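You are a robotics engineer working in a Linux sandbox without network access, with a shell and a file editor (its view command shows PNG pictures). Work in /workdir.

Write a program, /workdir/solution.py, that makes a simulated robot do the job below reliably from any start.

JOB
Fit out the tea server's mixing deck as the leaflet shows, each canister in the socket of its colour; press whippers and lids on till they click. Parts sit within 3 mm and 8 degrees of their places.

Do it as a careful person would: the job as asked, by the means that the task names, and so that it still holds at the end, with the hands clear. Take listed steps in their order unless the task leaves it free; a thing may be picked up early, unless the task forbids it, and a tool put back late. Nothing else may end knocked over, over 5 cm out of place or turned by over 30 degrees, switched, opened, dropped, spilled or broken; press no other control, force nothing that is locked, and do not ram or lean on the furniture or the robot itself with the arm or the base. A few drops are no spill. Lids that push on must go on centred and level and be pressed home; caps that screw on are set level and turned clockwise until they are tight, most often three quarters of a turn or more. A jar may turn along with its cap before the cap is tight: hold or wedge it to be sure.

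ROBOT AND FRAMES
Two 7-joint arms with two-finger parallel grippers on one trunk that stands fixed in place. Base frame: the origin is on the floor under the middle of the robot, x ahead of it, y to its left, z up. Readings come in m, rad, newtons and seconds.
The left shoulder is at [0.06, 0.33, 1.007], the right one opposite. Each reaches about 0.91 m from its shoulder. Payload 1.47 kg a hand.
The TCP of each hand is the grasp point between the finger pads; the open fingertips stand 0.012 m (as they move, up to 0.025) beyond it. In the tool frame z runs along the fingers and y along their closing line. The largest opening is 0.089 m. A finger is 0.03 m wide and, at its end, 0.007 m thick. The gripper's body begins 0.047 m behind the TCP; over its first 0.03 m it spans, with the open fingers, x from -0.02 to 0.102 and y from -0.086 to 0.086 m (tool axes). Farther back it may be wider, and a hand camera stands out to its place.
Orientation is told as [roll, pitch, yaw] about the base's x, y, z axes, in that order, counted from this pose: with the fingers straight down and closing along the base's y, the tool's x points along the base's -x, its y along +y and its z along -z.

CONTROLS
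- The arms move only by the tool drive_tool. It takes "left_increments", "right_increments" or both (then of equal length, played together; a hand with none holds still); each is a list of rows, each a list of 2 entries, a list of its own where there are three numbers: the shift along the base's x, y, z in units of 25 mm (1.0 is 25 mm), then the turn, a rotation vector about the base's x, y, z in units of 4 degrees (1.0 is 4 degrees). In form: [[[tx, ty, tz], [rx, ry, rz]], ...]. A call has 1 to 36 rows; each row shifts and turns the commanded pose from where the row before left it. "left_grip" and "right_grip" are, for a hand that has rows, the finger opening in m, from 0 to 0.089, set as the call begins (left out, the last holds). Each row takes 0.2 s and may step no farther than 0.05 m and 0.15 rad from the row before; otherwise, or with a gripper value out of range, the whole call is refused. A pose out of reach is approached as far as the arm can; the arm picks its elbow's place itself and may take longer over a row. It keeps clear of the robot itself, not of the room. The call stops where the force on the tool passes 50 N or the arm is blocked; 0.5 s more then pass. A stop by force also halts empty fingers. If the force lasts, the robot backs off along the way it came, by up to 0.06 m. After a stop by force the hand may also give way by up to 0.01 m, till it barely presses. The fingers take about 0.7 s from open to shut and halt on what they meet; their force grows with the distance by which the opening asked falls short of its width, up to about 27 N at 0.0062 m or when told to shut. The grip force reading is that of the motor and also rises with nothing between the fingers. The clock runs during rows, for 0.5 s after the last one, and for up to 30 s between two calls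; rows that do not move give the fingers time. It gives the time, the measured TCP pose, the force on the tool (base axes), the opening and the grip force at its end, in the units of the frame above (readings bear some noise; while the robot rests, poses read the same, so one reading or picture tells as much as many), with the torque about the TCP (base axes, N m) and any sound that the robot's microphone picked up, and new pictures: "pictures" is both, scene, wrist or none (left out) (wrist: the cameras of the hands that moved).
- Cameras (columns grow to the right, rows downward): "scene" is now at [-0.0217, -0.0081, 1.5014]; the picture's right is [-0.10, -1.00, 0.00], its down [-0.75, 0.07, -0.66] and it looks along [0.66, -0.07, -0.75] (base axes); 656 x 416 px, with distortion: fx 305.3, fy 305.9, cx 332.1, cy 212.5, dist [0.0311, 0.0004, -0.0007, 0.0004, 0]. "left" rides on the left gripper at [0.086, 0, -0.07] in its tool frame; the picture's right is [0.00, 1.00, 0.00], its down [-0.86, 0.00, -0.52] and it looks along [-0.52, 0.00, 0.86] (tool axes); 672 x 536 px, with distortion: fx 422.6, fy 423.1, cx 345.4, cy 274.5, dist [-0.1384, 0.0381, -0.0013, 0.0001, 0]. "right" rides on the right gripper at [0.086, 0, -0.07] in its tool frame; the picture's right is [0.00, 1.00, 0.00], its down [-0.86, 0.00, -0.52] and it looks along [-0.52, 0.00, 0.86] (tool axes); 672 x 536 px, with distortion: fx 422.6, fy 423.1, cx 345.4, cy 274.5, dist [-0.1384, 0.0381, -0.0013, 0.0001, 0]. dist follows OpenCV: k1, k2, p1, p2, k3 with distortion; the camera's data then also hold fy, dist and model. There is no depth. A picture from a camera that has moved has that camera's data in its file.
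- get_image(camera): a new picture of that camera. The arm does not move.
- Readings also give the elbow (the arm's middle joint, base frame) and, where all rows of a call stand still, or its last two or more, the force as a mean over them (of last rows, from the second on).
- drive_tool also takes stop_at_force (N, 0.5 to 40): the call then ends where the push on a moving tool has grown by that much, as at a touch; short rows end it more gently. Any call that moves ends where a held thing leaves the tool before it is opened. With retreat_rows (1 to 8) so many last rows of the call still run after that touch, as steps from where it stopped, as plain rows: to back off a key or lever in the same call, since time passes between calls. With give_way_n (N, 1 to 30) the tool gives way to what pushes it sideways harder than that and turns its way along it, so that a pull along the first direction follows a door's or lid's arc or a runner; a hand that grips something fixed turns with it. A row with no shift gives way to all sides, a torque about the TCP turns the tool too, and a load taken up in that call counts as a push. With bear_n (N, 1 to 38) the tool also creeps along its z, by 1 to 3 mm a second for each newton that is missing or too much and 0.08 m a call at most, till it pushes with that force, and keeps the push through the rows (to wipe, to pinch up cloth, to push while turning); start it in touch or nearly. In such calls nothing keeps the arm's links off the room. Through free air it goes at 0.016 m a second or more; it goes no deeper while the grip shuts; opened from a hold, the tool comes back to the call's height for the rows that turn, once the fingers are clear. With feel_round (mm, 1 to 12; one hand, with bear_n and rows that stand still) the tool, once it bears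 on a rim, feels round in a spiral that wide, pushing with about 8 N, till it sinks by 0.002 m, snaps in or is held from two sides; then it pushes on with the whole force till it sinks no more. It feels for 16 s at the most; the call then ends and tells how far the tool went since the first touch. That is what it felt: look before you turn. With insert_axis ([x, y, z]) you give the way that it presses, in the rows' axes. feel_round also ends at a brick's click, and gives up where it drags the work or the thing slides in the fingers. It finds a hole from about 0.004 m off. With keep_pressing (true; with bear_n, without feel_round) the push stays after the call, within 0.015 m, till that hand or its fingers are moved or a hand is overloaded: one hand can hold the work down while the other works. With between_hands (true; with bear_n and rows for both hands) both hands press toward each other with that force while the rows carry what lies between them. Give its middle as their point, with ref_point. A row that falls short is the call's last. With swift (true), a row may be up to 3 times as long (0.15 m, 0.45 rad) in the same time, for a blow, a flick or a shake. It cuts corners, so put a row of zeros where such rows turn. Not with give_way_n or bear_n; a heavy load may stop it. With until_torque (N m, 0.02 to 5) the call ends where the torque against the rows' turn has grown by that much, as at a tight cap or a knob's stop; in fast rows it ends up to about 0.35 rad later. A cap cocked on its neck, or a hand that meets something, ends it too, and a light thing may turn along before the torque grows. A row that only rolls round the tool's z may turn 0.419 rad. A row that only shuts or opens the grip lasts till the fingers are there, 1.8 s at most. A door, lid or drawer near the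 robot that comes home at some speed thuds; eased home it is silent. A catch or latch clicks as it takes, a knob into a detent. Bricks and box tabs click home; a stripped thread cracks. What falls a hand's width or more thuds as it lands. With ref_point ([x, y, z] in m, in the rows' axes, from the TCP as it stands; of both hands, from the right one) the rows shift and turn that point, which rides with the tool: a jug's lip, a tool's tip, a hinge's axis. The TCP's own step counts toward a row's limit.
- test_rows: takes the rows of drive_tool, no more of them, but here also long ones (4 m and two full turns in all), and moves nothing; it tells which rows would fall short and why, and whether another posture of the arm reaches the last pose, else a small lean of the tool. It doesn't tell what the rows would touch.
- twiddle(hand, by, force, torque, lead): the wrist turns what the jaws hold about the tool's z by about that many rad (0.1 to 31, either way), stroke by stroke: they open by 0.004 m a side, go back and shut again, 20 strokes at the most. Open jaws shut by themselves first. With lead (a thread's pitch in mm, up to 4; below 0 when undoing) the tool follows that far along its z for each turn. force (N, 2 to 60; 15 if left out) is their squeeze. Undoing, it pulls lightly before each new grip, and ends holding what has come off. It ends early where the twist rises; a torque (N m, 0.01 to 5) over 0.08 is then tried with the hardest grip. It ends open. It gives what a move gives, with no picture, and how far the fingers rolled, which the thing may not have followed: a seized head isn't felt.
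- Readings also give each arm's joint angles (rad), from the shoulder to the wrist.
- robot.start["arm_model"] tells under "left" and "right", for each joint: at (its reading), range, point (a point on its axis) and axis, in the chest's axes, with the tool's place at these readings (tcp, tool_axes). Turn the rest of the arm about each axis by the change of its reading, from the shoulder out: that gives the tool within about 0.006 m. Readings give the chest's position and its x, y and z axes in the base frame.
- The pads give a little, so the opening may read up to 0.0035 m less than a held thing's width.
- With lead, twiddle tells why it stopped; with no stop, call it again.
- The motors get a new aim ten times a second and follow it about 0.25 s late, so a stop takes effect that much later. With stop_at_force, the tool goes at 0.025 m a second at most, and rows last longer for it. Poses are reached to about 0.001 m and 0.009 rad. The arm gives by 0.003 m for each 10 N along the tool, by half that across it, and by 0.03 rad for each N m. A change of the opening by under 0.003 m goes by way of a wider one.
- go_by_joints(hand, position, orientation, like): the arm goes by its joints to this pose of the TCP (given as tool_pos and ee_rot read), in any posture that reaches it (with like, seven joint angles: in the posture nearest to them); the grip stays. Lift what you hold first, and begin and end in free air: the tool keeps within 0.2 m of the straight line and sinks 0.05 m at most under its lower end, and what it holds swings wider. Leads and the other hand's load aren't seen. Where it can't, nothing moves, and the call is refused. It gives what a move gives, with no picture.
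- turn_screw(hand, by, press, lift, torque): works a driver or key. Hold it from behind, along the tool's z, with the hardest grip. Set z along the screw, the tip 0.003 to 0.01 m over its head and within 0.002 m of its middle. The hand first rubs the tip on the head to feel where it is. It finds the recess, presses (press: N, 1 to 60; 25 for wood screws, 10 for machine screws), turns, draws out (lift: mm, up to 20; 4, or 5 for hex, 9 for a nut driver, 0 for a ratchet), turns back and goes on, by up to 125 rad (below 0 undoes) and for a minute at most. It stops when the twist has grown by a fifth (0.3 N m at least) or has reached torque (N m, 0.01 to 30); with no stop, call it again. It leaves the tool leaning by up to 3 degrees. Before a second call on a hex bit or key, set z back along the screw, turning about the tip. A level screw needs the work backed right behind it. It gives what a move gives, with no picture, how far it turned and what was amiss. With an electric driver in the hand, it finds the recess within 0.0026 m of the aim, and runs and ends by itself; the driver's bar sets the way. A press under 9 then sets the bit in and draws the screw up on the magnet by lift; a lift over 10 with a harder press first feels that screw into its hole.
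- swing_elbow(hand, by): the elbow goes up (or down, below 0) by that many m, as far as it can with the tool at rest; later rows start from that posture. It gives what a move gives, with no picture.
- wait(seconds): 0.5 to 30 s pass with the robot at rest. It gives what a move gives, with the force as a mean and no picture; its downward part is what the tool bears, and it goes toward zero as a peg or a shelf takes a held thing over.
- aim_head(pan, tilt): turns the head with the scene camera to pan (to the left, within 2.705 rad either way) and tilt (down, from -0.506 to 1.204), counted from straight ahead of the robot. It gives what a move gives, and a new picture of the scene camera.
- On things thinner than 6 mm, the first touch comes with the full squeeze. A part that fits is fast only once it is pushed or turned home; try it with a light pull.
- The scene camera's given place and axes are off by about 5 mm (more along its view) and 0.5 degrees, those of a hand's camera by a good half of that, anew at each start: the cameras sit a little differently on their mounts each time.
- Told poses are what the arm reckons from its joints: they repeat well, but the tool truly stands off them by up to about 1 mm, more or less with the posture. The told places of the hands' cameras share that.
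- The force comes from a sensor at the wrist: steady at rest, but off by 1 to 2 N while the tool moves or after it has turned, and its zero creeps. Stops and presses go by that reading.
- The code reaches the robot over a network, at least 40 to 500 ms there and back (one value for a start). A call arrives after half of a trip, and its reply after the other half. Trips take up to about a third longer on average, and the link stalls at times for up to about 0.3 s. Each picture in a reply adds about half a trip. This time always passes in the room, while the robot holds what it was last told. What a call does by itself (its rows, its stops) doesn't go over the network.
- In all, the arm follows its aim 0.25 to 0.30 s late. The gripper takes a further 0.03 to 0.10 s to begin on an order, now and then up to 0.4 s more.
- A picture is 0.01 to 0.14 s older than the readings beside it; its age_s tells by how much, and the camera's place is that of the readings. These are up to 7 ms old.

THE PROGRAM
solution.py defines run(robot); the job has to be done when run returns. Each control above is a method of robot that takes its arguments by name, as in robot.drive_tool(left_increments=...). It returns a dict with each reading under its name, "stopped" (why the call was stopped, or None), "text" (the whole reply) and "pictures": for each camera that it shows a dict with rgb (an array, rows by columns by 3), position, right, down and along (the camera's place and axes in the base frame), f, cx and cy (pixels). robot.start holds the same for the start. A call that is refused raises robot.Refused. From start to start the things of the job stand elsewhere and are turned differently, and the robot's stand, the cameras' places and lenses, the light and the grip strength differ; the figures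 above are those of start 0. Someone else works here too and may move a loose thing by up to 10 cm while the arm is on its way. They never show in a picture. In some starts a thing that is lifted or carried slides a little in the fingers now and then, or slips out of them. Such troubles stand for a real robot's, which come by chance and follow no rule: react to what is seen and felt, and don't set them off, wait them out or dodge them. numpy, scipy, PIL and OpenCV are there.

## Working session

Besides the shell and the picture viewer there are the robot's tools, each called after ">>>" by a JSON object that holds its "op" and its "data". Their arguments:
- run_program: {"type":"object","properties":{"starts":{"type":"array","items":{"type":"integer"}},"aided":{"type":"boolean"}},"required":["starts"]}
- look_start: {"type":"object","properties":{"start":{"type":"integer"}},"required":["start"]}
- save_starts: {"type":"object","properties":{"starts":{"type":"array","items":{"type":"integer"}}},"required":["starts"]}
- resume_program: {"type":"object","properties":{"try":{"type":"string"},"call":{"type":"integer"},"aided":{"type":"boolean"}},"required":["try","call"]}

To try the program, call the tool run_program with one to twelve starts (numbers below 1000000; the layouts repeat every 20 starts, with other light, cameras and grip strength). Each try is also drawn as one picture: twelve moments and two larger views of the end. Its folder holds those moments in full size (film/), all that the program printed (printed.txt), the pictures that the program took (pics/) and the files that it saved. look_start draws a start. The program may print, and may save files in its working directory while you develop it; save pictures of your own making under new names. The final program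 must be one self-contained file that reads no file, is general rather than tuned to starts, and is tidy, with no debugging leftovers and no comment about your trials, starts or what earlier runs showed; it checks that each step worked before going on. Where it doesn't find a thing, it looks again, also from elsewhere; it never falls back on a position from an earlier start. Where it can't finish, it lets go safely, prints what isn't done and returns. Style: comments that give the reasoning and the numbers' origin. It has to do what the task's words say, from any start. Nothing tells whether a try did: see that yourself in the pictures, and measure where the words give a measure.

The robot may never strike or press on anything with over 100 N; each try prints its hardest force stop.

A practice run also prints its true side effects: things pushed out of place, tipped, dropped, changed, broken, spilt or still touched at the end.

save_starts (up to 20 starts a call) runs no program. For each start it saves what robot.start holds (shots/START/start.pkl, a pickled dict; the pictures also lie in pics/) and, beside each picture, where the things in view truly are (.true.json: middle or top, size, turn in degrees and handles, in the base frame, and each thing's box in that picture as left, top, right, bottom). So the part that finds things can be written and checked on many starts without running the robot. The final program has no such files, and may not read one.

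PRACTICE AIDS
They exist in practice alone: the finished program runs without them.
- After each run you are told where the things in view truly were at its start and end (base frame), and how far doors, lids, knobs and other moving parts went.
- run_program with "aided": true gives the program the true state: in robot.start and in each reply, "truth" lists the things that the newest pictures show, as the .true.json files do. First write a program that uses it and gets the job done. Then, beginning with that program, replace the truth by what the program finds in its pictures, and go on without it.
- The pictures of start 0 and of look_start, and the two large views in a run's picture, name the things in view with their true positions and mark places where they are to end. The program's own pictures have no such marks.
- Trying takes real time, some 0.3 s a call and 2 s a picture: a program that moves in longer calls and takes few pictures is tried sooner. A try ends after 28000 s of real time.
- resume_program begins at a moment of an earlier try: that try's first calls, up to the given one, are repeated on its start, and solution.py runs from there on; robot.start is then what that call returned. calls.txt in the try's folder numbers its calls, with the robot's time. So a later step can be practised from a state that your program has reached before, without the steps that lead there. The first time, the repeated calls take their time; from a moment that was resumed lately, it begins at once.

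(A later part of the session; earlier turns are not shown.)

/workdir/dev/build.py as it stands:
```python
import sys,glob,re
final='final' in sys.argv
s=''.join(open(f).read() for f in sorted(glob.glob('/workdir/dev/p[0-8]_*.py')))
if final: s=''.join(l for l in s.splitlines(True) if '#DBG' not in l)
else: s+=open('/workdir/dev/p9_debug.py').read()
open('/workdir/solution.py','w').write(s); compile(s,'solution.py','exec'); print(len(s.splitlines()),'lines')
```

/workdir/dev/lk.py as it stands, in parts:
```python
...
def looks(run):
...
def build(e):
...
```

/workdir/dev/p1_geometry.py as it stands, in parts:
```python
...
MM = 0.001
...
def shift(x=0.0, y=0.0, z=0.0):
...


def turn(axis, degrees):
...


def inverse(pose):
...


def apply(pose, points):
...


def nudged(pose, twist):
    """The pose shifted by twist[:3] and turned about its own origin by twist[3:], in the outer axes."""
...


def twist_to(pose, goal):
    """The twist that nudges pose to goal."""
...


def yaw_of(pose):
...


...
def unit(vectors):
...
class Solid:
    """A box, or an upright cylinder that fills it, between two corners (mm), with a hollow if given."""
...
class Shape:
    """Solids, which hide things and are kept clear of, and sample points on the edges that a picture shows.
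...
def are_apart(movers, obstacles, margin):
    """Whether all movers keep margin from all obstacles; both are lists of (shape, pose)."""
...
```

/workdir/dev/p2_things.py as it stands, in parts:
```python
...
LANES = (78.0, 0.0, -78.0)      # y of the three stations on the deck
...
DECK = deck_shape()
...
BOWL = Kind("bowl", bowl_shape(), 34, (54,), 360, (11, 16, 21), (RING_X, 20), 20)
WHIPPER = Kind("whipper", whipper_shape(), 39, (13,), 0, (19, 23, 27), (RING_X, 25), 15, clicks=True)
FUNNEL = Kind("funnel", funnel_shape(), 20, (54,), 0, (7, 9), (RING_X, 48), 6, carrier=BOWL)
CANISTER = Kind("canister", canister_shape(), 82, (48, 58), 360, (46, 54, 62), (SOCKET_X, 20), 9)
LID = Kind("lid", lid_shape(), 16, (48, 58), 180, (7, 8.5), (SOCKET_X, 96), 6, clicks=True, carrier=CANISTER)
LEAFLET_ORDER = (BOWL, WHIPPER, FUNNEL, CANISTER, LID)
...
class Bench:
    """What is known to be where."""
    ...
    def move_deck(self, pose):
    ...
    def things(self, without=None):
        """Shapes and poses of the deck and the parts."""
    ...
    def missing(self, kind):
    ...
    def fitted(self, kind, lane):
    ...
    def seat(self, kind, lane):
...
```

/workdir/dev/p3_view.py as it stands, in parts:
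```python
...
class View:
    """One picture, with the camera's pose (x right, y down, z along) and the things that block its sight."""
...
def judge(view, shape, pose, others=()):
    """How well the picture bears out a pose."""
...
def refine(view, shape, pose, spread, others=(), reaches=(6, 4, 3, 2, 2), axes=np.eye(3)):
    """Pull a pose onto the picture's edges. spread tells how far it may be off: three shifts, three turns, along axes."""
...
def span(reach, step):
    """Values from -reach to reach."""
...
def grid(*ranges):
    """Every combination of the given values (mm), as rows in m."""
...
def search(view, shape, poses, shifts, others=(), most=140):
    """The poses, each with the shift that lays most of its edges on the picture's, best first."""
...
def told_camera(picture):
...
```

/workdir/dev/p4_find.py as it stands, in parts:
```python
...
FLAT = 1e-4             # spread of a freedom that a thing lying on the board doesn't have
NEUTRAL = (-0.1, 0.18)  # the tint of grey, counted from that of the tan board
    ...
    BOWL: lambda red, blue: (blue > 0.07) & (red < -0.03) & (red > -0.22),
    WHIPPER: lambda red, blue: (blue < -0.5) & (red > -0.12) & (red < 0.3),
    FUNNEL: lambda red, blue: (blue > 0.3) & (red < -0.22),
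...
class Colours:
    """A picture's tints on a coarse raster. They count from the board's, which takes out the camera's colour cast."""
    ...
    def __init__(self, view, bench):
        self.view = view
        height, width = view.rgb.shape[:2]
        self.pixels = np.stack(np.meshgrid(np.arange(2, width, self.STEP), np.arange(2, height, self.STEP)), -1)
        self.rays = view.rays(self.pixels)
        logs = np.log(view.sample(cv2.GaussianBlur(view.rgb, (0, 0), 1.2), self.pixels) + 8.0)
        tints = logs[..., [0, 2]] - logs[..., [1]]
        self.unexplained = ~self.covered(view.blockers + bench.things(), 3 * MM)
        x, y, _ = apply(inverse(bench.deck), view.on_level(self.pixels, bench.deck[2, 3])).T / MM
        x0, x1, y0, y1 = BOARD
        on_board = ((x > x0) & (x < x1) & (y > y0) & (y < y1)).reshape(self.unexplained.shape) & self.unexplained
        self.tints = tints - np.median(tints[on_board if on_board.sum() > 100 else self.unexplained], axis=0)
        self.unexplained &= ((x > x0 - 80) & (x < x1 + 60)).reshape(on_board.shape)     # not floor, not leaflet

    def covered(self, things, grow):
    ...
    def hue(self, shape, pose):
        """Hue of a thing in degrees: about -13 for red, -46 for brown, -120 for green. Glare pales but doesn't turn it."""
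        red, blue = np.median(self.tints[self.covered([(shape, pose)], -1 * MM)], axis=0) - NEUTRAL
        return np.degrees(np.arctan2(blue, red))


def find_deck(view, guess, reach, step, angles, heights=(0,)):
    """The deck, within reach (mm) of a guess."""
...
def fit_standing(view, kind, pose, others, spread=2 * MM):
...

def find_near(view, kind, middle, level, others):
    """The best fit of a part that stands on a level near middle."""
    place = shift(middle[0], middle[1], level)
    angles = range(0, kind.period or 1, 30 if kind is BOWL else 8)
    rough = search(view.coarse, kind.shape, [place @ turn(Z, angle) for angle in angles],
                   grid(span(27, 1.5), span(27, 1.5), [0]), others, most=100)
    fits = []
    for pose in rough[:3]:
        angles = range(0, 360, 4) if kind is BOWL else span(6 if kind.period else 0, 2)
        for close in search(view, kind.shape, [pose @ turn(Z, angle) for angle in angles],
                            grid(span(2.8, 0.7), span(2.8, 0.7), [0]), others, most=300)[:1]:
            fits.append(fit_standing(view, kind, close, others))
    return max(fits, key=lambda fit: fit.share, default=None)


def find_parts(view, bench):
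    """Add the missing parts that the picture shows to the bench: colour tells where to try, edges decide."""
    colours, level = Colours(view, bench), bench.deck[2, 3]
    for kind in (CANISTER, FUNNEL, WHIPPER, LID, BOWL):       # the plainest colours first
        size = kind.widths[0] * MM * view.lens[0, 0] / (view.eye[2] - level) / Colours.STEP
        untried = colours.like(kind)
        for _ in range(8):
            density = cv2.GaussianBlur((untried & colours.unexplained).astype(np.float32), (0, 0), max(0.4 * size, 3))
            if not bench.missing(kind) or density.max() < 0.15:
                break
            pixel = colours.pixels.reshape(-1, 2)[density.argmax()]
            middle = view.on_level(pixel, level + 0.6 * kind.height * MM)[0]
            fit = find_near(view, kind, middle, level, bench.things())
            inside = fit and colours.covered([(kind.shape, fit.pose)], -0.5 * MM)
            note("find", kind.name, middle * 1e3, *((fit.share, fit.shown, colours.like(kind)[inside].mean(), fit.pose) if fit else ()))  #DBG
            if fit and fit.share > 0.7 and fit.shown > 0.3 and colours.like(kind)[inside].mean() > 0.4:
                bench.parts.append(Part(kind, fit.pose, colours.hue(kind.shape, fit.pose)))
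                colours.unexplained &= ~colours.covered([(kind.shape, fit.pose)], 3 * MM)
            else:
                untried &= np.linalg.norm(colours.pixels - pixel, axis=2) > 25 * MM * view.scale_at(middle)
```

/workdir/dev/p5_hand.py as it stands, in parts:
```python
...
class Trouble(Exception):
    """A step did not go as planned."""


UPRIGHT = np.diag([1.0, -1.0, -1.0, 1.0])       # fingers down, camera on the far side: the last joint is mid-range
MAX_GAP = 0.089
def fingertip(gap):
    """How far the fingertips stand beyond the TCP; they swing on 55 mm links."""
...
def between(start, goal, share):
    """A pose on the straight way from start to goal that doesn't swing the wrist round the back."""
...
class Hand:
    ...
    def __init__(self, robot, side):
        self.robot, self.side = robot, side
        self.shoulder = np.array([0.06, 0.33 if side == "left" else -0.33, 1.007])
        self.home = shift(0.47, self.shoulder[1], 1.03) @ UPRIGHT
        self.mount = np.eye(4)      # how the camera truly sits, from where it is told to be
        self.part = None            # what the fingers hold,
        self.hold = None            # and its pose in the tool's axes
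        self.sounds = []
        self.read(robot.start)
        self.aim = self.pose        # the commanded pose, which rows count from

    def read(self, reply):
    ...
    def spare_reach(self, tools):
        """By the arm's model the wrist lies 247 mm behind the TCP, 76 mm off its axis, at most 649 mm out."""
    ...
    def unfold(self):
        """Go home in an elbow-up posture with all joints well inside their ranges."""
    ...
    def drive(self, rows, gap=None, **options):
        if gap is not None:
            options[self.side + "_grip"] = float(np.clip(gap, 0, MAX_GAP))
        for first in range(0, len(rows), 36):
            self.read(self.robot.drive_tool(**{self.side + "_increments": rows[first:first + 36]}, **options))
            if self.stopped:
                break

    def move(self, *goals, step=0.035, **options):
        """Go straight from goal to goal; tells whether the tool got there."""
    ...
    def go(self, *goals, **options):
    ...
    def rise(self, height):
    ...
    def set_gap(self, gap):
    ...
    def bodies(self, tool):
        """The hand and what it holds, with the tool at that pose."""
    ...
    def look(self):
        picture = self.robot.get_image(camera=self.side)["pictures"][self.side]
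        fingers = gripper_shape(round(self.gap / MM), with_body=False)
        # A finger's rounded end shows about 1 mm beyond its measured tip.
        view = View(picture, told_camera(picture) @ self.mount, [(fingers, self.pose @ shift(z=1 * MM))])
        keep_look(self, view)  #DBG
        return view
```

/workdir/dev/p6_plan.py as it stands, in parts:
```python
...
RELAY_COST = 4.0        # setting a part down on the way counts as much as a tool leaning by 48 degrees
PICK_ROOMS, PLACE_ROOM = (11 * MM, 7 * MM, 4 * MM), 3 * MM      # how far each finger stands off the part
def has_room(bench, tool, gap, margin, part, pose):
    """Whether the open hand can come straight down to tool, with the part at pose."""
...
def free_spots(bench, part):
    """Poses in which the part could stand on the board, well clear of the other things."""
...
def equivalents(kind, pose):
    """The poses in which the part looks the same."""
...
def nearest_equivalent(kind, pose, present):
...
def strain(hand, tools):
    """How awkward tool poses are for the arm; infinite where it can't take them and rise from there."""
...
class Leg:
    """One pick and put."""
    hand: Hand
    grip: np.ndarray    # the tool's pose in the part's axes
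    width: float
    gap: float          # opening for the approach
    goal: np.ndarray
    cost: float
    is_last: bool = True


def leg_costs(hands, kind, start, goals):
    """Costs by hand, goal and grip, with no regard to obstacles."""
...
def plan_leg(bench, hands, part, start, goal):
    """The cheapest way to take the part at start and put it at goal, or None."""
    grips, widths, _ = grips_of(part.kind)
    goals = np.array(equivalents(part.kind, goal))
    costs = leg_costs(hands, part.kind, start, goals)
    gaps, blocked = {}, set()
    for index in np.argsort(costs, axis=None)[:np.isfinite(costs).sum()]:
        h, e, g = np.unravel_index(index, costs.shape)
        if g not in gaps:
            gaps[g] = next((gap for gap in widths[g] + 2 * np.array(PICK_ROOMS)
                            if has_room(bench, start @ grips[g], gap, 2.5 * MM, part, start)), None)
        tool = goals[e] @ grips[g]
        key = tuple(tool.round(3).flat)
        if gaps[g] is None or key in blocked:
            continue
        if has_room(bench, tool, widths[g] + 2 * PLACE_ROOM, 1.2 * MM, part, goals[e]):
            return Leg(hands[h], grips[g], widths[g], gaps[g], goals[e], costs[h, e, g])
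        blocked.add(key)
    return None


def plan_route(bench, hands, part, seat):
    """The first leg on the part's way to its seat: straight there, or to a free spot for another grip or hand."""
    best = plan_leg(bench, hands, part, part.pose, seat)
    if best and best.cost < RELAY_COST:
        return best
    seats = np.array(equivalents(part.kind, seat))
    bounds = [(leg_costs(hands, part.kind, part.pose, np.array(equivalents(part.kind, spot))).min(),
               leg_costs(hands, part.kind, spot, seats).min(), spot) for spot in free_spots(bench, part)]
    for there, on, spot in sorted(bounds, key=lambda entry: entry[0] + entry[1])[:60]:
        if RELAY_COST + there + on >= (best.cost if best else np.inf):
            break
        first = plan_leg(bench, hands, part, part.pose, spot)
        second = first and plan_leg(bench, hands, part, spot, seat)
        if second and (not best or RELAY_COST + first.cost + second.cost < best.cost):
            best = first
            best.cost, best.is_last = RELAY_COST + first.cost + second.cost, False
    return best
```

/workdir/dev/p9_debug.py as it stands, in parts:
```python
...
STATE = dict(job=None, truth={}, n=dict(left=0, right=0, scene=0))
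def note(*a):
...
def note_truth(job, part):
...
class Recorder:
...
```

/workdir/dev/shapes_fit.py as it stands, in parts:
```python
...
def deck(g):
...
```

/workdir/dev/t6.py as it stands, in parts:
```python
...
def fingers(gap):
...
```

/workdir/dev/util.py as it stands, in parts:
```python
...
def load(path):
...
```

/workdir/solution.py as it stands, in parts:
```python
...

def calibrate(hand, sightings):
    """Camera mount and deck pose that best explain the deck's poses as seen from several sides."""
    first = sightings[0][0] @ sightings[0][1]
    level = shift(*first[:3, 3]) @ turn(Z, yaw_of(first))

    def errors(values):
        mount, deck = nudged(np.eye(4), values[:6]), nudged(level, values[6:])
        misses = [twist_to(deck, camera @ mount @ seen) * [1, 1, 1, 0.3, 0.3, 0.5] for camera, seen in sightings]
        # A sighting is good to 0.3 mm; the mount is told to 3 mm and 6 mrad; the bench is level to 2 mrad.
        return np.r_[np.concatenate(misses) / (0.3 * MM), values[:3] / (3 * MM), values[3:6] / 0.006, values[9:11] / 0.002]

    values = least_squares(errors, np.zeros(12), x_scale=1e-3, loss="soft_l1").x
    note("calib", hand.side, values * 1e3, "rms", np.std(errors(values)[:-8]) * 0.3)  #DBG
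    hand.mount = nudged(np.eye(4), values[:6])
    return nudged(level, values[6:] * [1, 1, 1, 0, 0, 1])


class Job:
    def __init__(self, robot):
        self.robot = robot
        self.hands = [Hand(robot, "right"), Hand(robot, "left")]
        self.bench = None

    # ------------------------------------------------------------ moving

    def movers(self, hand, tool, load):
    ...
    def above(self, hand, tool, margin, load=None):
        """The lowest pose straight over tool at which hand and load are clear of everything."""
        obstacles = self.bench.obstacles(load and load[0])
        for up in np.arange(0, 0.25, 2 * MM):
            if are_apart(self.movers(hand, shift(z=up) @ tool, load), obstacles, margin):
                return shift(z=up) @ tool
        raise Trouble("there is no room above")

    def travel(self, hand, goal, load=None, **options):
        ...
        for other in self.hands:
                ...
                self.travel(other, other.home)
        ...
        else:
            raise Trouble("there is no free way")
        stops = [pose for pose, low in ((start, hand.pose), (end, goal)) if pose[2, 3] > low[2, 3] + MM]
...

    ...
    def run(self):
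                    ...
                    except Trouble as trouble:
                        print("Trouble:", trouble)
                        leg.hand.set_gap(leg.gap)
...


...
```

```bash
cd /workdir/dev; python3 - <<'E'
s=open('p4_find.py').read()
s=s.replace("(blue < -0.5) & (red > -0.12) & (red < 0.3)","(blue < -0.2) & (red > -0.12) & (red < -0.35 * blue)")
s=s.replace("(CANISTER, FUNNEL, WHIPPER, LID, BOWL)","(CANISTER, FUNNEL, WHIPPER, BOWL, LID)").replace("x > x0 - 80","x > x0 - 25").replace("fit.share > 0.7 and","fit.share > 0.78 and")
s=s.replace('''def find_near(''','''def refit(view, kind, pose, others):
    """The fit of a standing part whose pose is known to a few mm."""
    steps = span(3.5, 0.7)
    starts = [pose] + search(view.coarse, kind.shape, [pose], grid(steps, steps, [0]), others)
    return max((fit_standing(view, kind, start, others) for start in starts), key=lambda fit: fit.share)


def fit_held(view, shape, tool, hold, gap):
    """The fit of a part in the fingers. The pads leave it free to slide along them and to pitch, little else."""
    pose, axes = tool @ hold, tool[:3, :3]
    still = refine(view, shape, pose, [0.15 * MM, 1 * MM, 0.15 * MM, 0.005, 0.003, 0.01], axes=axes, reaches=(4, 3, 2))
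    if still.share > 0.9:
        return still
    pad, steps = tool @ shift(z=fingertip(gap) - 8 * MM), span(16, 0.8)
    poses = [pad @ turn(Y, angle) @ inverse(pad) @ still.pose for angle in span(42, 3)]
    starts = [still.pose] + search(view.coarse, shape, poses, grid(steps, [0], steps) @ axes.T)[:6]
    slid = max((refine(view, shape, start, [2 * MM, 0.5 * MM, 2 * MM, 0.005, 0.05, 0.01], axes=axes) for start in starts),
               key=lambda fit: fit.share)
    note("held", still.share, twist_to(hold, inverse(tool) @ still.pose) * 1e3, slid.share, twist_to(hold, inverse(tool) @ slid.pose) * 1e3)  #DBG
    # Depth is hard to tell from one picture, so a slide is believed only if it fits clearly better.
    return slid if slid.share > still.share + 0.1 else still


def find_near(''')
open('p4_find.py','w').write(s)
E
python3 build.py; python3 t12.py | grep -v find | sed 's/np.float64//g'; cat > t13.py <<'E'
from lk import *
rng=np.random.default_rng(0); L=looks(8); prev=None
for e in L:
    V,B,p=build(e)
    if e['what']=='resight':
        f=refit(V,p.kind,e['prior'],B.things(p)); res=[]
        for k in range(4):
            g=refit(V,p.kind,shift(*rng.uniform(-.0025,.0025,2))@e['prior'],B.things(p)); res.append(np.linalg.norm((g.pose-f.pose)[:3,3])*1e3)
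        bad=refit(V,p.kind,shift(*(unit(rng.normal(size=2))*.012))@e['prior'],B.things(p))
        print(e['call'],p.kind.name,f'{f.share:.2f} {f.shown:.2f}',(twist_to(e['prior'],f.pose)*1e3).round(1)[[0,1,5]],'spread',round(max(res),1),f'bad {bad.share:.2f}',end=' | ' if prev else '\n'); prev=not prev
    else:
        f=fit_held(V,p.kind.shape,e['tool'],inverse(e['tool'])@e['prior'],e['gap']); print('  HELD',e['call'],p.kind.name,f'{f.share:.2f} {f.shown:.2f}')
E
python3 t13.py
```

```text
1199 lines
5 15 6.4 [('fun', (1.3), 0), ('fun', (1.0), 0), ('fun', (1.7), 0), ('whi', (1.3), 0), ('whi', (1.0), 0), ('whi', (1.8), 0), ('bow', (1.9), -1), ('bow', (1.4), 0), ('bow', (1.2), 0), ('can', (1.1), 0), ('can', (1.7), 0), ('can', (1.7), 0), ('lid', (1.8), 0), ('lid', (1.6), 0), ('lid', (1.6), 0)] [-11, -42, -107]
8 15 6.0 [('fun', (2.5), 0), ('fun', (2.6), 0), ('fun', (2.6), 0), ('whi', (2.6), 0), ('whi', (2.6), 0), ('whi', (2.6), 0), ('bow', (2.3), 0), ('bow', (2.5), 0), ('bow', (2.6), 0), ('can', (0.5), 0), ('can', (0.6), 0), ('can', (0.5), 0), ('lid', (0.8), 0), ('lid', (0.9), 0), ('lid', (0.9), 0)] [-42, -10, -108]
14 15 5.8 [('fun', (1.3), 0), ('fun', (1.1), 0), ('fun', (1.4), 0), ('whi', (1.6), 0), ('whi', (1.4), 0), ('whi', (1.6), 0), ('bow', (1.7), 0), ('bow', (1.9), -1), ('bow', (1.7), 0), ('can', (1.4), 0), ('can', (1.2), 0), ('can', (0.9), 0), ('lid', (1.4), 0), ('lid', (0.9), 0), ('lid', (0.6), 0)] [-10, -42, -108]
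1 0 0.0 [] []
17 0 0.0 [] []
39 bowl 0.98 0.75 [ 0.6 -0.1  0.6] spread 0.0 bad 0.27
45 bowl 0.91 0.71 [-0.  -0.1 -0. ] spread 0.0 bad 0.21 |   0    0 held 0.66 [-0.0 -0.6 0.1 -0.2 -0.8 -0.1] 0.93 [-0.4 -0.6 1.1 -0.6 6.7 -0.4]
  HELD 48 bowl 0.93 0.70
56 bowl 0.98 0.67 [ 0.7  0.4 -9.9] spread 0.0 bad 0.25
58 bowl 0.97 0.80 [ 0.  -0.3  0. ] spread 0.0 bad 0.29 | 64 bowl 0.91 0.77 [ 0.3 -0.1 -0. ] spread 0.0 bad 0.27
  0    0 held 0.83 [-0.3 -0.4 -0.1 0.8 5.3 0.9] 0.89 [-0.9 -0.5 0.3 3.0 0.7 2.5]
  HELD 67 bowl 0.83 0.75
75 bowl 0.99 0.72 [0.2 0.2 0.5] spread 0.0 bad 0.23 | 77 bowl 0.95 0.80 [-0.3 -0.2  0. ] spread 0.0 bad 0.30
83 bowl 0.88 0.77 [-0.  -0.3 -0. ] spread 0.0 bad 0.21 |   0    0 held 0.89 [-0.2 -0.4 -0.1 0.1 3.4 -0.2] 0.91 [-0.5 -0.4 0.1 -0.1 1.7 -0.3]
  HELD 86 bowl 0.89 0.75
94 bowl 0.98 0.70 [0.7 0.4 0.4] spread 0.0 bad 0.38
96 whipper 0.96 0.93 [ 0.4 -0.4 -0. ] spread 0.0 bad 0.30 | 102 whipper 0.99 0.93 [0.2 0.3 0. ] spread 0.0 bad 0.43
  0    0 held 0.78 [-0.0 -0.1 -0.0 -0.2 -0.2 -0.2] 0.82 [-1.7 -0.0 2.8 -1.2 43.9 -0.7]
  HELD 105 whipper 0.78 0.62
  0    0 held 0.82 [0.0 0.1 0.0 0.0 0.1 0.0] 0.86 [-1.4 0.4 1.2 -0.6 2.6 -0.5]
  HELD 107 whipper 0.82 0.60
  0    0 held 0.81 [0.1 0.0 0.1 -0.6 -1.4 -0.3] 0.81 [-1.3 0.2 4.0 -0.4 83.2 -0.2]
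  HELD 109 whipper 0.81 0.64
121 whipper 0.84 0.68 [-0.5  0.4 -0. ] spread 0.7 bad 0.47 | 123 whipper 0.92 0.93 [ 0.  0. -0.] spread 0.0 bad 0.32
129 whipper 0.98 0.93 [-0.3 -0.3 -0. ] spread 0.0 bad 0.33 |   0    0 held 0.89 [-0.1 -0.1 -0.1 0.3 0.9 0.2] 0.84 [-1.4 -0.3 2.2 -0.1 47.7 0.0]
  HELD 132 whipper 0.89 0.56
144 whipper 0.94 0.63 [ 0.   0.4 -0. ] spread 0.1 bad 0.44
146 whipper 0.98 0.93 [-0.4 -0.2 -0. ] spread 0.0 bad 0.38 | 152 whipper 0.98 0.93 [-0.1  0.2  0. ] spread 0.0 bad 0.33
  0    0 held 0.84 [-0.1 -1.0 -0.1 -0.7 1.1 -0.5] 0.83 [5.0 -0.9 -9.8 -1.5 -150.7 -1.5]
  HELD 155 whipper 0.84 0.60
  0    0 held 0.84 [0.1 0.7 0.1 -0.0 -0.8 -0.0] 0.89 [0.6 0.8 -0.1 0.8 0.3 0.6]
  HELD 157 whipper 0.84 0.61
169 whipper 0.97 0.71 [-0.4  0.3  0. ] spread 0.2 bad 0.36 | 171 funnel 0.99 0.89 [ 0.5  0.1 -0. ] spread 0.0 bad 0.23
177 funnel 0.98 0.89 [ 0.   0.1 -0. ] spread 0.0 bad 0.19 |   HELD 180 funnel 0.94 0.86
188 funnel 0.98 0.86 [-0.4 -0.5  0. ] spread 0.0 bad 0.41
190 funnel 1.00 0.89 [ 0.1 -0.1 -0. ] spread 0.0 bad 0.26 | 196 funnel 0.98 0.89 [-0.1  0.1 -0. ] spread 0.0 bad 0.25
  HELD 199 funnel 0.92 0.88
207 funnel 0.98 0.86 [0.2 0.6 0. ] spread 0.0 bad 0.32 | 209 funnel 1.00 0.89 [-0.4  0.2 -0. ] spread 0.0 bad 0.28
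215 funnel 0.99 0.89 [-0.3 -0.  -0. ] spread 0.0 bad 0.23 |   HELD 218 funnel 0.92 0.88
226 funnel 0.96 0.89 [-0.2  0.1 -0. ] spread 0.0 bad 0.34
228 canister 1.00 0.90 [-0.3 -0.3 -3.5] spread 0.0 bad 0.55 | 234 canister 0.99 0.70 [-0.  -0.3  1.3] spread 0.0 bad 0.44
  0    0 held 0.85 [-0.1 -0.7 0.1 -4.2 -1.2 2.5] 0.99 [-0.6 -0.8 0.7 -4.6 -0.9 4.9]
  HELD 237 canister 0.99 0.71
245 canister 0.98 0.83 [0.4 0.5 5.2] spread 0.0 bad 0.29 | 248 canister 0.96 0.90 [-1.  -0.8  0.9] spread 0.0 bad 0.54
252 canister 0.96 0.70 [-0.1  0.2 -0.6] spread 0.0 bad 0.43 |   HELD 255 canister 0.92 0.66
263 canister 0.93 0.84 [0.4 0.1 4.4] spread 0.0 bad 0.50
265 canister 0.95 0.89 [-0.6 -0.6 -0.5] spread 0.0 bad 0.49 | 271 canister 0.91 0.69 [ 0.2 -0.1 -2.6] spread 0.0 bad 0.47
  0    0 held 0.86 [0.1 -0.1 -0.2 2.6 1.9 3.8] 0.94 [0.8 -0.0 -0.7 0.9 4.3 1.2]
  HELD 274 canister 0.86 0.65
282 canister 0.95 0.83 [ 0.  -0.5  6.2] spread 0.0 bad 0.57 | 284 lid 0.38 0.85 [ 4.9  4.  15.9] spread 3.9 bad 0.59
289 lid 0.93 0.85 [-0.1 -0.  -4.6] spread 0.0 bad 0.41 | 295 lid 0.97 0.85 [-0.2  0.   0. ] spread 0.0 bad 0.27
  0    0 held 0.64 [0.0 0.4 0.0 -1.9 0.3 7.1] 0.88 [0.4 1.2 -0.0 -2.8 -13.6 7.5]
  HELD 298 lid 0.88 0.74
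  0    0 held 0.63 [-0.0 -0.3 0.1 -0.5 1.9 1.0] 0.83 [-2.5 -0.5 -12.2 0.1 -566.0 -1.9]
  HELD 300 lid 0.83 0.78
  0    0 held 0.83 [-0.1 0.3 -0.1 -0.4 -0.0 2.7] 0.91 [0.6 0.3 -0.7 -0.7 16.2 4.5]
  HELD 302 lid 0.83 0.73
314 lid 0.93 0.85 [ 1.3 -0.2  7.3] spread 0.0 bad 0.61 | 316 lid 0.92 0.85 [-0.5 -0.2  2.5] spread 0.0 bad 0.50
321 lid 0.99 0.85 [0.1 0.2 1. ] spread 0.0 bad 0.60 |   0    0 held 0.68 [-0.0 0.2 0.0 -0.4 0.8 2.2] 0.95 [-0.7 0.5 0.8 -1.1 -0.5 4.6]
  HELD 324 lid 0.95 0.74
336 lid 0.89 0.85 [ 0.5 -1.1 -3.1] spread 0.0 bad 0.54
338 lid 0.90 0.99 [ 0.1  0.  -2.3] spread 0.0 bad 0.32 | 344 lid 0.69 0.99 [0.1 3.5 3.1] spread 8.5 bad 0.62
349 lid 0.88 0.99 [-0.8  0.1 -0.8] spread 0.0 bad 0.42 | 354 lid 0.91 0.99 [-0.8  0.3 -1.7] spread 0.0 bad 0.48
358 lid 0.74 0.99 [0.2 3.6 4.1] spread 8.7 bad 0.49 | 363 lid 0.56 0.99 [-1.1 -1.3 -2. ] spread 4.7 bad 0.29
369 lid 0.92 0.99 [ 0.4  3.9 -7.5] spread 0.0 bad 0.63 |   0    0 held 0.88 [0.0 0.1 0.0 1.6 0.7 -5.1] 0.86 [-1.2 -0.3 1.3 1.3 -13.4 -8.5]
  HELD 372 lid 0.88 0.99
376 lid 0.85 0.98 [ 0.1 -0.4 -0.8] spread 0.0 bad 0.29
```

```bash
cd /workdir/dev; python3 - <<'E'
s=open('p4_find.py').read()
s=s.replace("[0.15 * MM, 1 * MM, 0.15 * MM, 0.005, 0.003, 0.01], axes=axes, reaches=(4, 3, 2))","[0.5 * MM, 1 * MM, 0.5 * MM, 0.005, 0.005, 0.01], axes=axes, reaches=(5, 4, 3, 2))")
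s=s.replace("still.share > 0.9:","still.share > 0.87:")
open('p4_find.py','w').write(s)
s=open('p5_hand.py').read()
s=s.replace('''            if self.stopped:
                break
''','''            if self.part and self.gap < self.held_gap - 4 * MM:
                self.lost, self.part = self.part, None
                self.aim = self.pose
                raise Trouble(f"the {self.lost.kind.name} slipped out of the {self.side} hand")
            if self.stopped:
                break
''')
s=s.replace('''        self.hold = None            # and its pose in the tool's axes
''','''        self.hold = None            # its pose in the tool's axes,
        self.held_gap = None        # and the opening on it
        self.lost = None            # what slipped out
''')
open('p5_hand.py','w').write(s)
s=open('p6_plan.py').read()
i=s.index("def plan_route")
s=s[:i]+'''def plan_relay(bench, hands, part, seat):
    """The first of two legs, by way of a free spot where another grip or the other hand takes over; or None."""
    seats, best = np.array(equivalents(part.kind, seat)), None
    bounds = [(leg_costs(hands, part.kind, part.pose, np.array(equivalents(part.kind, spot))).min()
               + leg_costs(hands, part.kind, spot, seats).min(), spot) for spot in free_spots(bench, part)]
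    for bound, spot in sorted(bounds, key=lambda entry: entry[0])[:60]:
        if RELAY_COST + bound >= (best.cost - 1 if best else np.inf):
            break
        first = plan_leg(bench, hands, part, part.pose, spot)
        second = first and plan_leg(bench, hands, part, spot, seat)
        if second and (not best or RELAY_COST + first.cost + second.cost < best.cost):
            best = first
            best.cost, best.is_last = RELAY_COST + first.cost + second.cost, False
    return best


def plan(bench, hands, parts, seat):
    """The next leg that brings one of the parts toward the seat."""
    legs = [leg for part in parts if (leg := plan_leg(bench, hands, part, part.pose, seat))]
    if not any(leg.cost < RELAY_COST + 1 for leg in legs):
        legs += [leg for part in parts if (leg := plan_relay(bench, hands, part, seat))]
    if not legs:
        raise Trouble(f"there is no way to take hold of the {parts[0].kind.name}")
    return min(legs, key=lambda leg: leg.cost)
'''
s=s.replace('''    hand: Hand
    grip:''','''    part: Part
    hand: Hand
    grip:''').replace("return Leg(hands[h]","return Leg(part, hands[h]")
open('p6_plan.py','w').write(s)
s=open('p7_job.py').read()
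i=s.index("def calibrate("); j=s.index("class Job:")
cal=s[i:j]
open('p4_find.py','a').write("\n\n"+cal.rstrip()+"\n")
E
cat > p7_job.py <<'E'


# ---------------------------------------------------------------- the job

MOST_TROUBLES = 25


class Job:
    def __init__(self, robot):
        self.robot = robot
        self.hands = [Hand(robot, "left"), Hand(robot, "right")]
        self.hand = self.hands[0]       # the one at work; the other waits at home
        self.bench = None
        self.socket_hues = None
        STATE["job"] = self  #DBG

    # ------------------------------------------------------------ moving

    def use(self, hand):
        if hand is not self.hand:
            self.travel(self.hand.home)
            self.hand = hand
        return hand

    def above(self, tool, margin):
        """The lowest pose straight over tool at which the hand and what it holds are clear of everything."""
        obstacles = self.bench.obstacles(self.hand.part)
        for up in np.arange(0, 0.25, 2 * MM):
            if are_apart(self.hand.bodies(shift(z=up) @ tool), obstacles, margin):
                return shift(z=up) @ tool
        raise Trouble("there is no room above")

    def travel(self, goal, **options):
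        """Rise as far as needed, go over, and come down to goal."""
        hand = self.hand
        obstacles = self.bench.obstacles(hand.part)
        shares = np.linspace(0, 1, int(hand.miss(goal) / 0.012) + 2)
        margin = 12 * MM if hand.part else 8 * MM       # a part may sag in the fingers on the way
        for height in min(hand.aim[2, 3], goal[2, 3]) + np.arange(0, 0.3, 4 * MM):
            start, end = (shift(z=max(height - pose[2, 3], 0)) @ pose for pose in (hand.aim, goal))
            if all(are_apart(hand.bodies(between(start, end, share)), obstacles, margin) for share in shares):
                break
        else:
            raise Trouble("there is no free way")
        stops = [pose for pose, low in ((start, hand.aim), (end, goal)) if pose[2, 3] > low[2, 3] + MM]
        hand.go(*stops, goal, step=0.025 if hand.part else 0.04, **options)

    def lookout(self, x, y, z, yaw, tilt):
        """A tool pose over a point that is given in the deck's axes (mm)."""
        return shift(*apply(self.bench.deck, np.array([x, y, z]) * MM)) @ turn(Z, yaw) @ turn(Y, -tilt) @ UPRIGHT

    # ------------------------------------------------------------ looking

    def locate_deck(self):
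        """The head shows roughly where the deck is; a hand's camera has to bear that out."""
        for pan in (0, 0.4, -0.4):
            picture = self.robot.aim_head(pan=pan, tilt=0.85)["pictures"]["scene"]
            view = View(picture, told_camera(picture))
            # The bench is of the usual height, 0.75 m; the close looks then measure it.
            self.bench = Bench(find_deck(view, turn(Z, np.degrees(pan)) @ shift(0.65, 0, 0.75), 220, 4, span(15, 3)))
            note("head", self.bench.deck)  #DBG
            self.travel(self.lookout(-45, 20, 200, 0, 30))
            view = self.hand.look()
            guess = find_deck(view.coarse, self.bench.deck, 28, 2, span(4, 1), heights=span(20, 4))
            fit = refine(view, DECK, guess, [0.01] * 3 + [0.03] * 3)
            note("deck", fit.share, fit.pose)  #DBG
            if fit.share > 0.7:
                self.bench.deck = shift(*fit.pose[:3, 3]) @ turn(Z, yaw_of(fit.pose))
                return
            self.travel(self.hand.home)
        raise Trouble("the deck is not to be seen")

    def calibrate_camera(self):
        """Look at the deck from several sides; that shows how the camera sits on its mount, and the sockets' hues."""
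        mirror = 1 if self.hand.side == "right" else -1
        sightings, hues = [], []
        for x, z, yaw, tilt in ((-10, 170, 0, 30), (-15, 150, -45, 20), (-45, 135, 0, 0), (-35, 135, 60, 15), (0, 130, 20, 38)):
            self.travel(self.lookout(x, -20 * mirror, z, mirror * yaw, tilt), gap=MAX_GAP)
            view = self.hand.look()
            guess = find_deck(view.coarse, self.bench.deck, 12, 1.5, [0], heights=span(12, 1.5))
            fit = refine(view, DECK, guess, [0.01] * 3 + [0.03] * 3)
            note("deck", fit.share, fit.pose)  #DBG
            if fit.share > 0.7:
                sightings.append((view.pose, inverse(view.pose) @ fit.pose))
                colours = Colours(view, Bench(fit.pose))
                floor = Shape(Solid([-24, -20, -5], [24, 20, 1]))
                hues.append([colours.hue(floor, Bench(fit.pose).seat(CANISTER, lane)) for lane in range(len(LANES))])
        if len(sightings) < 3:
            raise Trouble("the deck is not to be seen")
        self.bench.deck, self.hand.mount = calibrate(sightings)
        self.socket_hues = np.nanmedian(hues, axis=0)
        note("calibrated", self.bench.deck, twist_to(np.eye(4), self.hand.mount) * 1e3, self.socket_hues)  #DBG

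    def review(self, view, share):
        """Follow the loose parts that the picture shows well; forget those that fit worse than share. Tells if any did."""
        gone = []
        for part in self.bench.parts:
            if part.lane is None and part is not self.hand.part:
                others = self.bench.things(part)
                if judge(view, part.kind.shape, part.pose, others).shown > 0.55:
                    fit = refit(view, part.kind, part.pose, others)
                    if fit.share < share:
                        note("gone", part.kind.name, fit.share, fit.shown, part.pose)  #DBG
                        gone.append(part)
        self.bench.parts = [part for part in self.bench.parts if part not in gone]
        return bool(gone)

    def take_stock(self, near=None):
        """Look round from above until every part is known, first at the point near if there is one."""
        places = [(-75, -250), (-75, 250), (-40, 0), (-130, -150), (-130, 150), (-20, -380), (-20, 380), (-150, -330), (-150, 330)]
        if near is not None:
            x, y, _ = apply(inverse(self.bench.deck), near) / MM
            places = [(min(x - 45, -30), y)] + sorted(places, key=lambda place: np.hypot(place[0] + 45 - x, place[1] - y))
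        for x, y in places:
            tool = self.lookout(x, y, 230, 0, 27)
            self.use(max(self.hands, key=lambda hand: hand.spare_reach(tool) + 0.04 * (hand is self.hand)))
            self.travel(tool, gap=MAX_GAP)
            view = self.hand.look()
            note_truth(self, self.hand.lost)  #DBG
            self.review(view, 0.72)
            find_parts(view, self.bench)
            if not any(self.bench.missing(kind) for kind in LEAFLET_ORDER):
                return
        raise Stuck("not to be found: " + ", ".join(kind.name for kind in LEAFLET_ORDER if self.bench.missing(kind)))

    def resight(self, view, part):
        """Correct the pose of a standing part from a close picture."""
        fit = refit(view, part.kind, part.pose, self.bench.things(part))
        note("resight", fit.share, fit.shown, twist_to(part.pose, fit.pose)[[0, 1, 5]] * 1e3)  #DBG
        if fit.share < 0.72:
            self.bench.parts.remove(part)
            raise Trouble(f"the {part.kind.name} is no longer where it was")
        part.pose = fit.pose

    def sight_hold(self, view):
        """Measure anew how the part sits in the fingers."""
        hand, part = self.hand, self.hand.part
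        fit = fit_held(view, part.kind.shape, hand.pose, hand.hold, hand.gap)
        note("hold", fit.share, fit.shown, twist_to(hand.hold, inverse(hand.pose) @ fit.pose) * 1e3)  #DBG
        if fit.share < 0.65:
            raise Trouble(f"it is not clear how the {part.kind.name} sits in the fingers")
        part.pose, hand.hold = fit.pose, inverse(hand.pose) @ fit.pose

    def sight_seat(self, view, kind, lane):
        """The place for a part, by what it goes onto as this picture shows it."""
        carrier = kind.carrier and self.bench.fitted(kind.carrier, lane)
        shape, pose = (carrier.kind.shape, carrier.pose) if carrier else (DECK, self.bench.deck)
        others = [thing for thing in self.bench.things() if thing[1] is not pose]
        starts = [pose] + search(view.coarse, shape, [pose], grid(span(5, 0.7), span(5, 0.7), [0]), others)
        fit = max((refine(view, shape, start, [1.5 * MM, 1.5 * MM, 0.5 * MM, FLAT, FLAT, 0.01], others) for start in starts),
                  key=lambda fit: fit.share)
        note("seat", fit.share, fit.shown, twist_to(pose, fit.pose)[[0, 1, 2, 5]] * 1e3)  #DBG
        if fit.share < 0.65:
            raise Trouble(f"the place for the {kind.name} is not to be seen")
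        if carrier:
            carrier.pose = fit.pose
        else:
            self.bench.move_deck(fit.pose)
        return self.bench.seat(kind, lane)

    # ------------------------------------------------------------ handling

    def pick(self, leg):
        hand, part = self.use(leg.hand), leg.part
        depth = (part.kind.height - min(part.kind.floors)) * MM     # how far the fingers reach down on it
        self.travel(self.above(shift(z=depth + 22 * MM) @ part.pose @ leg.grip, 9 * MM), gap=leg.gap)
        view = hand.look()
        self.resight(view, part)
        if self.review(view, 0.4):
            raise Trouble("something has been moved")
        tool = part.pose @ leg.grip
        hand.go(shift(z=depth + 15 * MM) @ tool, tool, step=0.005, stop_at_force=5)
        self.resight(hand.look(), part)
        # Asking for 8 mm less than the width gives the full squeeze, yet shows when the part slips out.
        hand.set_gap(leg.width - 8 * MM)
        note("grip", hand.gap * 1e3, hand.force)  #DBG
        if abs(hand.gap - leg.width) > 3.5 * MM:
            hand.set_gap(leg.gap)
            raise Trouble(f"the fingers did not close on the {part.kind.name}")
        hand.part, hand.hold, hand.held_gap = part, inverse(hand.pose) @ part.pose, hand.gap

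    def let_go(self):
        hand = self.hand
        part, hand.part = hand.part, None
        hand.set_gap(hand.gap + 2 * PLACE_ROOM)
        hand.move(self.above(hand.aim, 14 * MM), step=0.02)
        return part

    def tool_for(self, goal):
        """The tool pose that puts the held part at goal, or None if the hand can't take it."""
        hand = self.hand
        tool = goal @ inverse(hand.hold)
        fits = np.isfinite(strain(hand, tool)) and has_room(self.bench, tool, hand.gap + 2 * PLACE_ROOM, 0.3 * MM, hand.part, goal)
        return tool if fits else None

    def line_up(self, lane, goal):
        """Hover over the part's place, with part and place measured in one picture. Gives the tool pose that seats it."""
        hand, kind = self.hand, self.hand.part.kind
        tool = goal @ inverse(hand.hold)
        for _ in range(4):
            self.travel(self.above(tool, 13 * MM))
            view = hand.look()
            self.sight_hold(view)
            tool = self.tool_for(nearest_equivalent(kind, self.sight_seat(view, kind, lane), hand.part.pose))
            if tool is None:
                break
            if hand.miss(shift(z=hand.pose[2, 3] - tool[2, 3]) @ tool) < 4 * MM:
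                return tool
        raise Trouble(f"the {kind.name} has slid too far in the fingers")

    def push_home(self, tool):
        """Go straight down until the part is home; tells whether it is."""
        hand, kind = self.hand, self.hand.part.kind
        hand.sounds.clear()
        over = shift(z=hand.aim[2, 3] - tool[2, 3]) @ tool
        if not hand.move(over, shift(z=(kind.lead + 3) * MM) @ tool, step=0.005, stop_at_force=4):
            return False
        for force in (6, 12, 19, 27) if kind.clicks else (6, 9):
            # The arm gives 0.3 mm for each newton, so the aim lies that much below the place.
            hand.move(shift(z=-(1 + 0.3 * force) * MM) @ tool, step=0.002 if force < 10 else 0.001, stop_at_force=force)
            short = hand.pose[2, 3] - tool[2, 3]
            note("push", force, twist_to(tool, hand.pose)[:3] * 1e3, hand.force, hand.sounds)  #DBG
            if short < 2.5 * MM and any("snap" in sound for sound in hand.sounds) if kind.clicks else short < 1.5 * MM:
                return True
            if short > (kind.lead - 1.5) * MM:      # it stands on a rim, not in the lead-in
                break
        return False

    def insert(self, lane, goal):
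        hand, part = self.hand, self.hand.part
        for _ in range(3):
            tool = self.line_up(lane, goal)
            goal = tool @ hand.hold
            if self.push_home(tool):
                if hand.force[2] > 1:       # ease the push, so that the hand doesn't lurch when it opens
                    hand.move(shift(z=min(hand.pose[2, 3] - hand.aim[2, 3], 8 * MM)) @ hand.aim)
                self.sight_hold(hand.look())
                miss = twist_to(nearest_equivalent(part.kind, goal, part.pose), part.pose)
                note("home?", miss * 1e3)  #DBG
                if part.kind.clicks or (np.linalg.norm(miss[:3]) < 2.8 * MM and np.linalg.norm(miss[3:]) < 0.07):
                    hand.part.pose, hand.part.lane = goal, lane
                    self.let_go()
                    return
            hand.move(self.above(hand.aim, 13 * MM), step=0.004)
        raise Trouble(f"the {part.kind.name} does not go in")

    def lower(self, tool):
        """Put the held part on the board and let go."""
        self.hand.move(shift(z=self.hand.aim[2, 3] - tool[2, 3]) @ tool, shift(z=-10 * MM) @ tool, step=0.0025, stop_at_force=3)
        part = self.hand.part
        part.pose = shift(*part.pose[:2, 3], self.bench.deck[2, 3]) @ turn(Z, yaw_of(part.pose))
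        self.let_go()

    def set_down(self, goal):
        self.travel(self.above(goal @ inverse(self.hand.hold), 14 * MM))
        self.sight_hold(self.hand.look())
        tool = self.tool_for(goal)
        if tool is None:
            raise Trouble(f"the {self.hand.part.kind.name} has slid too far in the fingers")
        self.lower(tool)

    def put_aside(self):
        """Set the held part on the nearest free spot, as upright as the hand can get it."""
        hand, part = self.hand, self.hand.part
        spots = [pose for spot in free_spots(self.bench, part) for pose in equivalents(part.kind, spot)]
        spots.sort(key=lambda spot: np.linalg.norm(twist_to(part.pose, spot) * [10, 10, 0, 0, 0, 1]))
        upright = shift(*part.pose[:3, 3]) @ turn(Z, yaw_of(part.pose))
        for leaning in (0, 0.5, 1):
            lean = inverse(upright) @ nudged(upright, leaning * twist_to(upright, part.pose))
            lift = shift(z=-apply(lean, part.kind.shape.skeleton)[:, 2].min())
            for spot in spots:
                tool = self.tool_for(spot @ lift @ lean)
                if tool is not None:
                    self.travel(self.above(tool, 20 * MM))
                    return self.lower(tool)
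        raise Stuck(f"there is no place to put the {part.kind.name} down")

    # ------------------------------------------------------------ the whole

    def recover(self):
        """After any trouble: empty the hand, get clear, and see where everything is."""
        hand = self.hand
        if hand.part:
            self.put_aside()
        if hand.lost in self.bench.parts:
            self.bench.parts.remove(hand.lost)
        near = hand.pose[:3, 3]
        hand.rise(max(self.bench.deck[2, 3] + 0.14 - near[2], 0))
        self.take_stock(near)

    def candidates(self, kind, lane):
        parts = [part for part in self.bench.parts if part.kind is kind]
        if kind is CANISTER:        # in the order of their hues, canisters and sockets pair off
            rank = np.sum(self.socket_hues < self.socket_hues[lane])
            parts = [sorted(parts, key=lambda part: part.hue)[rank]]
        return [part for part in parts if part.lane is None]

    def steps_left(self):
        """Far lanes come first, so that parts are not carried over those already fitted."""
        return [(kind, lane) for kind in LEAFLET_ORDER for lane in ((2, 1, 0) if kind is CANISTER else (0, 1, 2))
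                if not (self.bench and self.bench.fitted(kind, lane))]

    def do_step(self, kind, lane):
        leg = plan(self.bench, self.hands, self.candidates(kind, lane), self.bench.seat(kind, lane))
        note("==", kind.name, lane, leg.hand.side, leg.cost, leg.gap * 1e3, leg.part.pose @ leg.grip, leg.goal @ leg.grip)  #DBG
        self.pick(leg)
        if leg.is_last:
            self.insert(lane, leg.goal)
        else:
            self.set_down(leg.goal)

    def work(self):
        for hand in self.hands:
            hand.unfold()
        self.locate_deck()
        for hand in self.hands:
            self.use(hand)
            self.calibrate_camera()
        self.take_stock()
        troubles, unsure = 0, False
        while self.steps_left():
            try:
                if unsure:
                    self.recover()
                    unsure = False
                self.do_step(*self.steps_left()[0])
            except Trouble as trouble:
                print("Trouble:", trouble)
                note("TROUBLE", trouble)  #DBG
                troubles, unsure = troubles + 1, True
                if troubles > MOST_TROUBLES:
                    raise Stuck("too much has gone wrong")
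        self.travel(self.hand.home)


def run(robot):
    robot = Recorder(robot)  #DBG
    job = Job(robot)
    try:
        job.work()
        print("Done.")
    except (Stuck, Trouble) as reason:
        print("Stopped:", reason)
        print("Not done:", ", ".join(f"{kind.name} {lane + 1}" for kind, lane in job.steps_left()))
E
python3 - <<'E'
s=open('/workdir/dev/p5_hand.py').read()
s=s.replace('''    """A step did not go as planned."""
''','''    """A step did not go as planned; it may be tried again."""


class Stuck(Exception):
    """The job can't go on."""
''')
open('/workdir/dev/p5_hand.py','w').write(s)
s=open('/workdir/dev/p4_find.py').read()
s=s.replace("def calibrate(hand, sightings):","def calibrate(sightings):").replace('"""Camera mount and deck pose that','"""The deck\'s pose and the camera\'s mount that').replace('note("calib", hand.side, values * 1e3, "rms"','note("calib rms"').replace('''    hand.mount = nudged(np.eye(4), values[:6])
    return nudged(level, values[6:] * [1, 1, 1, 0, 0, 1])''','''    return nudged(level, values[6:] * [1, 1, 1, 0, 0, 1]), nudged(np.eye(4), values[:6])''')
s=s.replace('''        red, blue = np.median(self.tints[self.covered([(shape, pose)], -1 * MM)], axis=0) - NEUTRAL
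''','''        tints = self.tints[self.covered([(shape, pose)], -1 * MM)]
        if not len(tints):
            return np.nan
        red, blue = np.median(tints, axis=0) - NEUTRAL
''')
open('/workdir/dev/p4_find.py','w').write(s)
E
python3 build.py; cat > t14.py <<'E'
from lk import *
import json
for s in range(20):
    c=pickle.load(open(f'/workdir/shots/{s}/start.pkl','rb'))['pictures']['scene']; V=View(c,told_camera(c)); t0=time.time()
    d=[t for t in json.load(open(f'/workdir/shots/{s}/pics/000_scene.true.json'))['things'] if 'deck' in t['name']][0]
    T=find_deck(V,shift(0.65, 0, 0.75), 220, 4, span(15, 3)); print(s,((T[:2,3]-d['centre'][:2])*1e3).round(),round(yaw_of(T)-d['yaw']-90),round(time.time()-t0,1),end=' | ')
E
python3 t14.py
```

```text
1366 lines
0 [-13.   2.] 0 1.7 | 1 [7. 0.] 1 1.2 | 2 [1. 5.] -2 1.5 | 3 [ 5. 10.] -1 1.5 | 4 [-7.  1.] -1 1.2 | 5 [ 4. -5.] 0 1.0 | 6 [-12.   1.] 1 1.4 | 7 [21. -3.] 0 1.7 | 8 [ 0. -9.] -2 1.1 | 9 [ 6. -2.] -1 1.1 | 10 [12. -9.] 3 1.0 | 11 [-2. -6.] -2 1.1 | 12 [-4. -1.] 0 1.1 | 13 [13. -1.] -2 1.2 | 14 [-1. -8.] 0 1.2 | 15 [3. 1.] 1 1.3 | 16 [8. 8.] 0 1.1 | 17 [-17. -10.] 0 1.3 | 18 [-1. 12.] 2 1.1 | 19 [11.  4.] -3 1.3 | 
```

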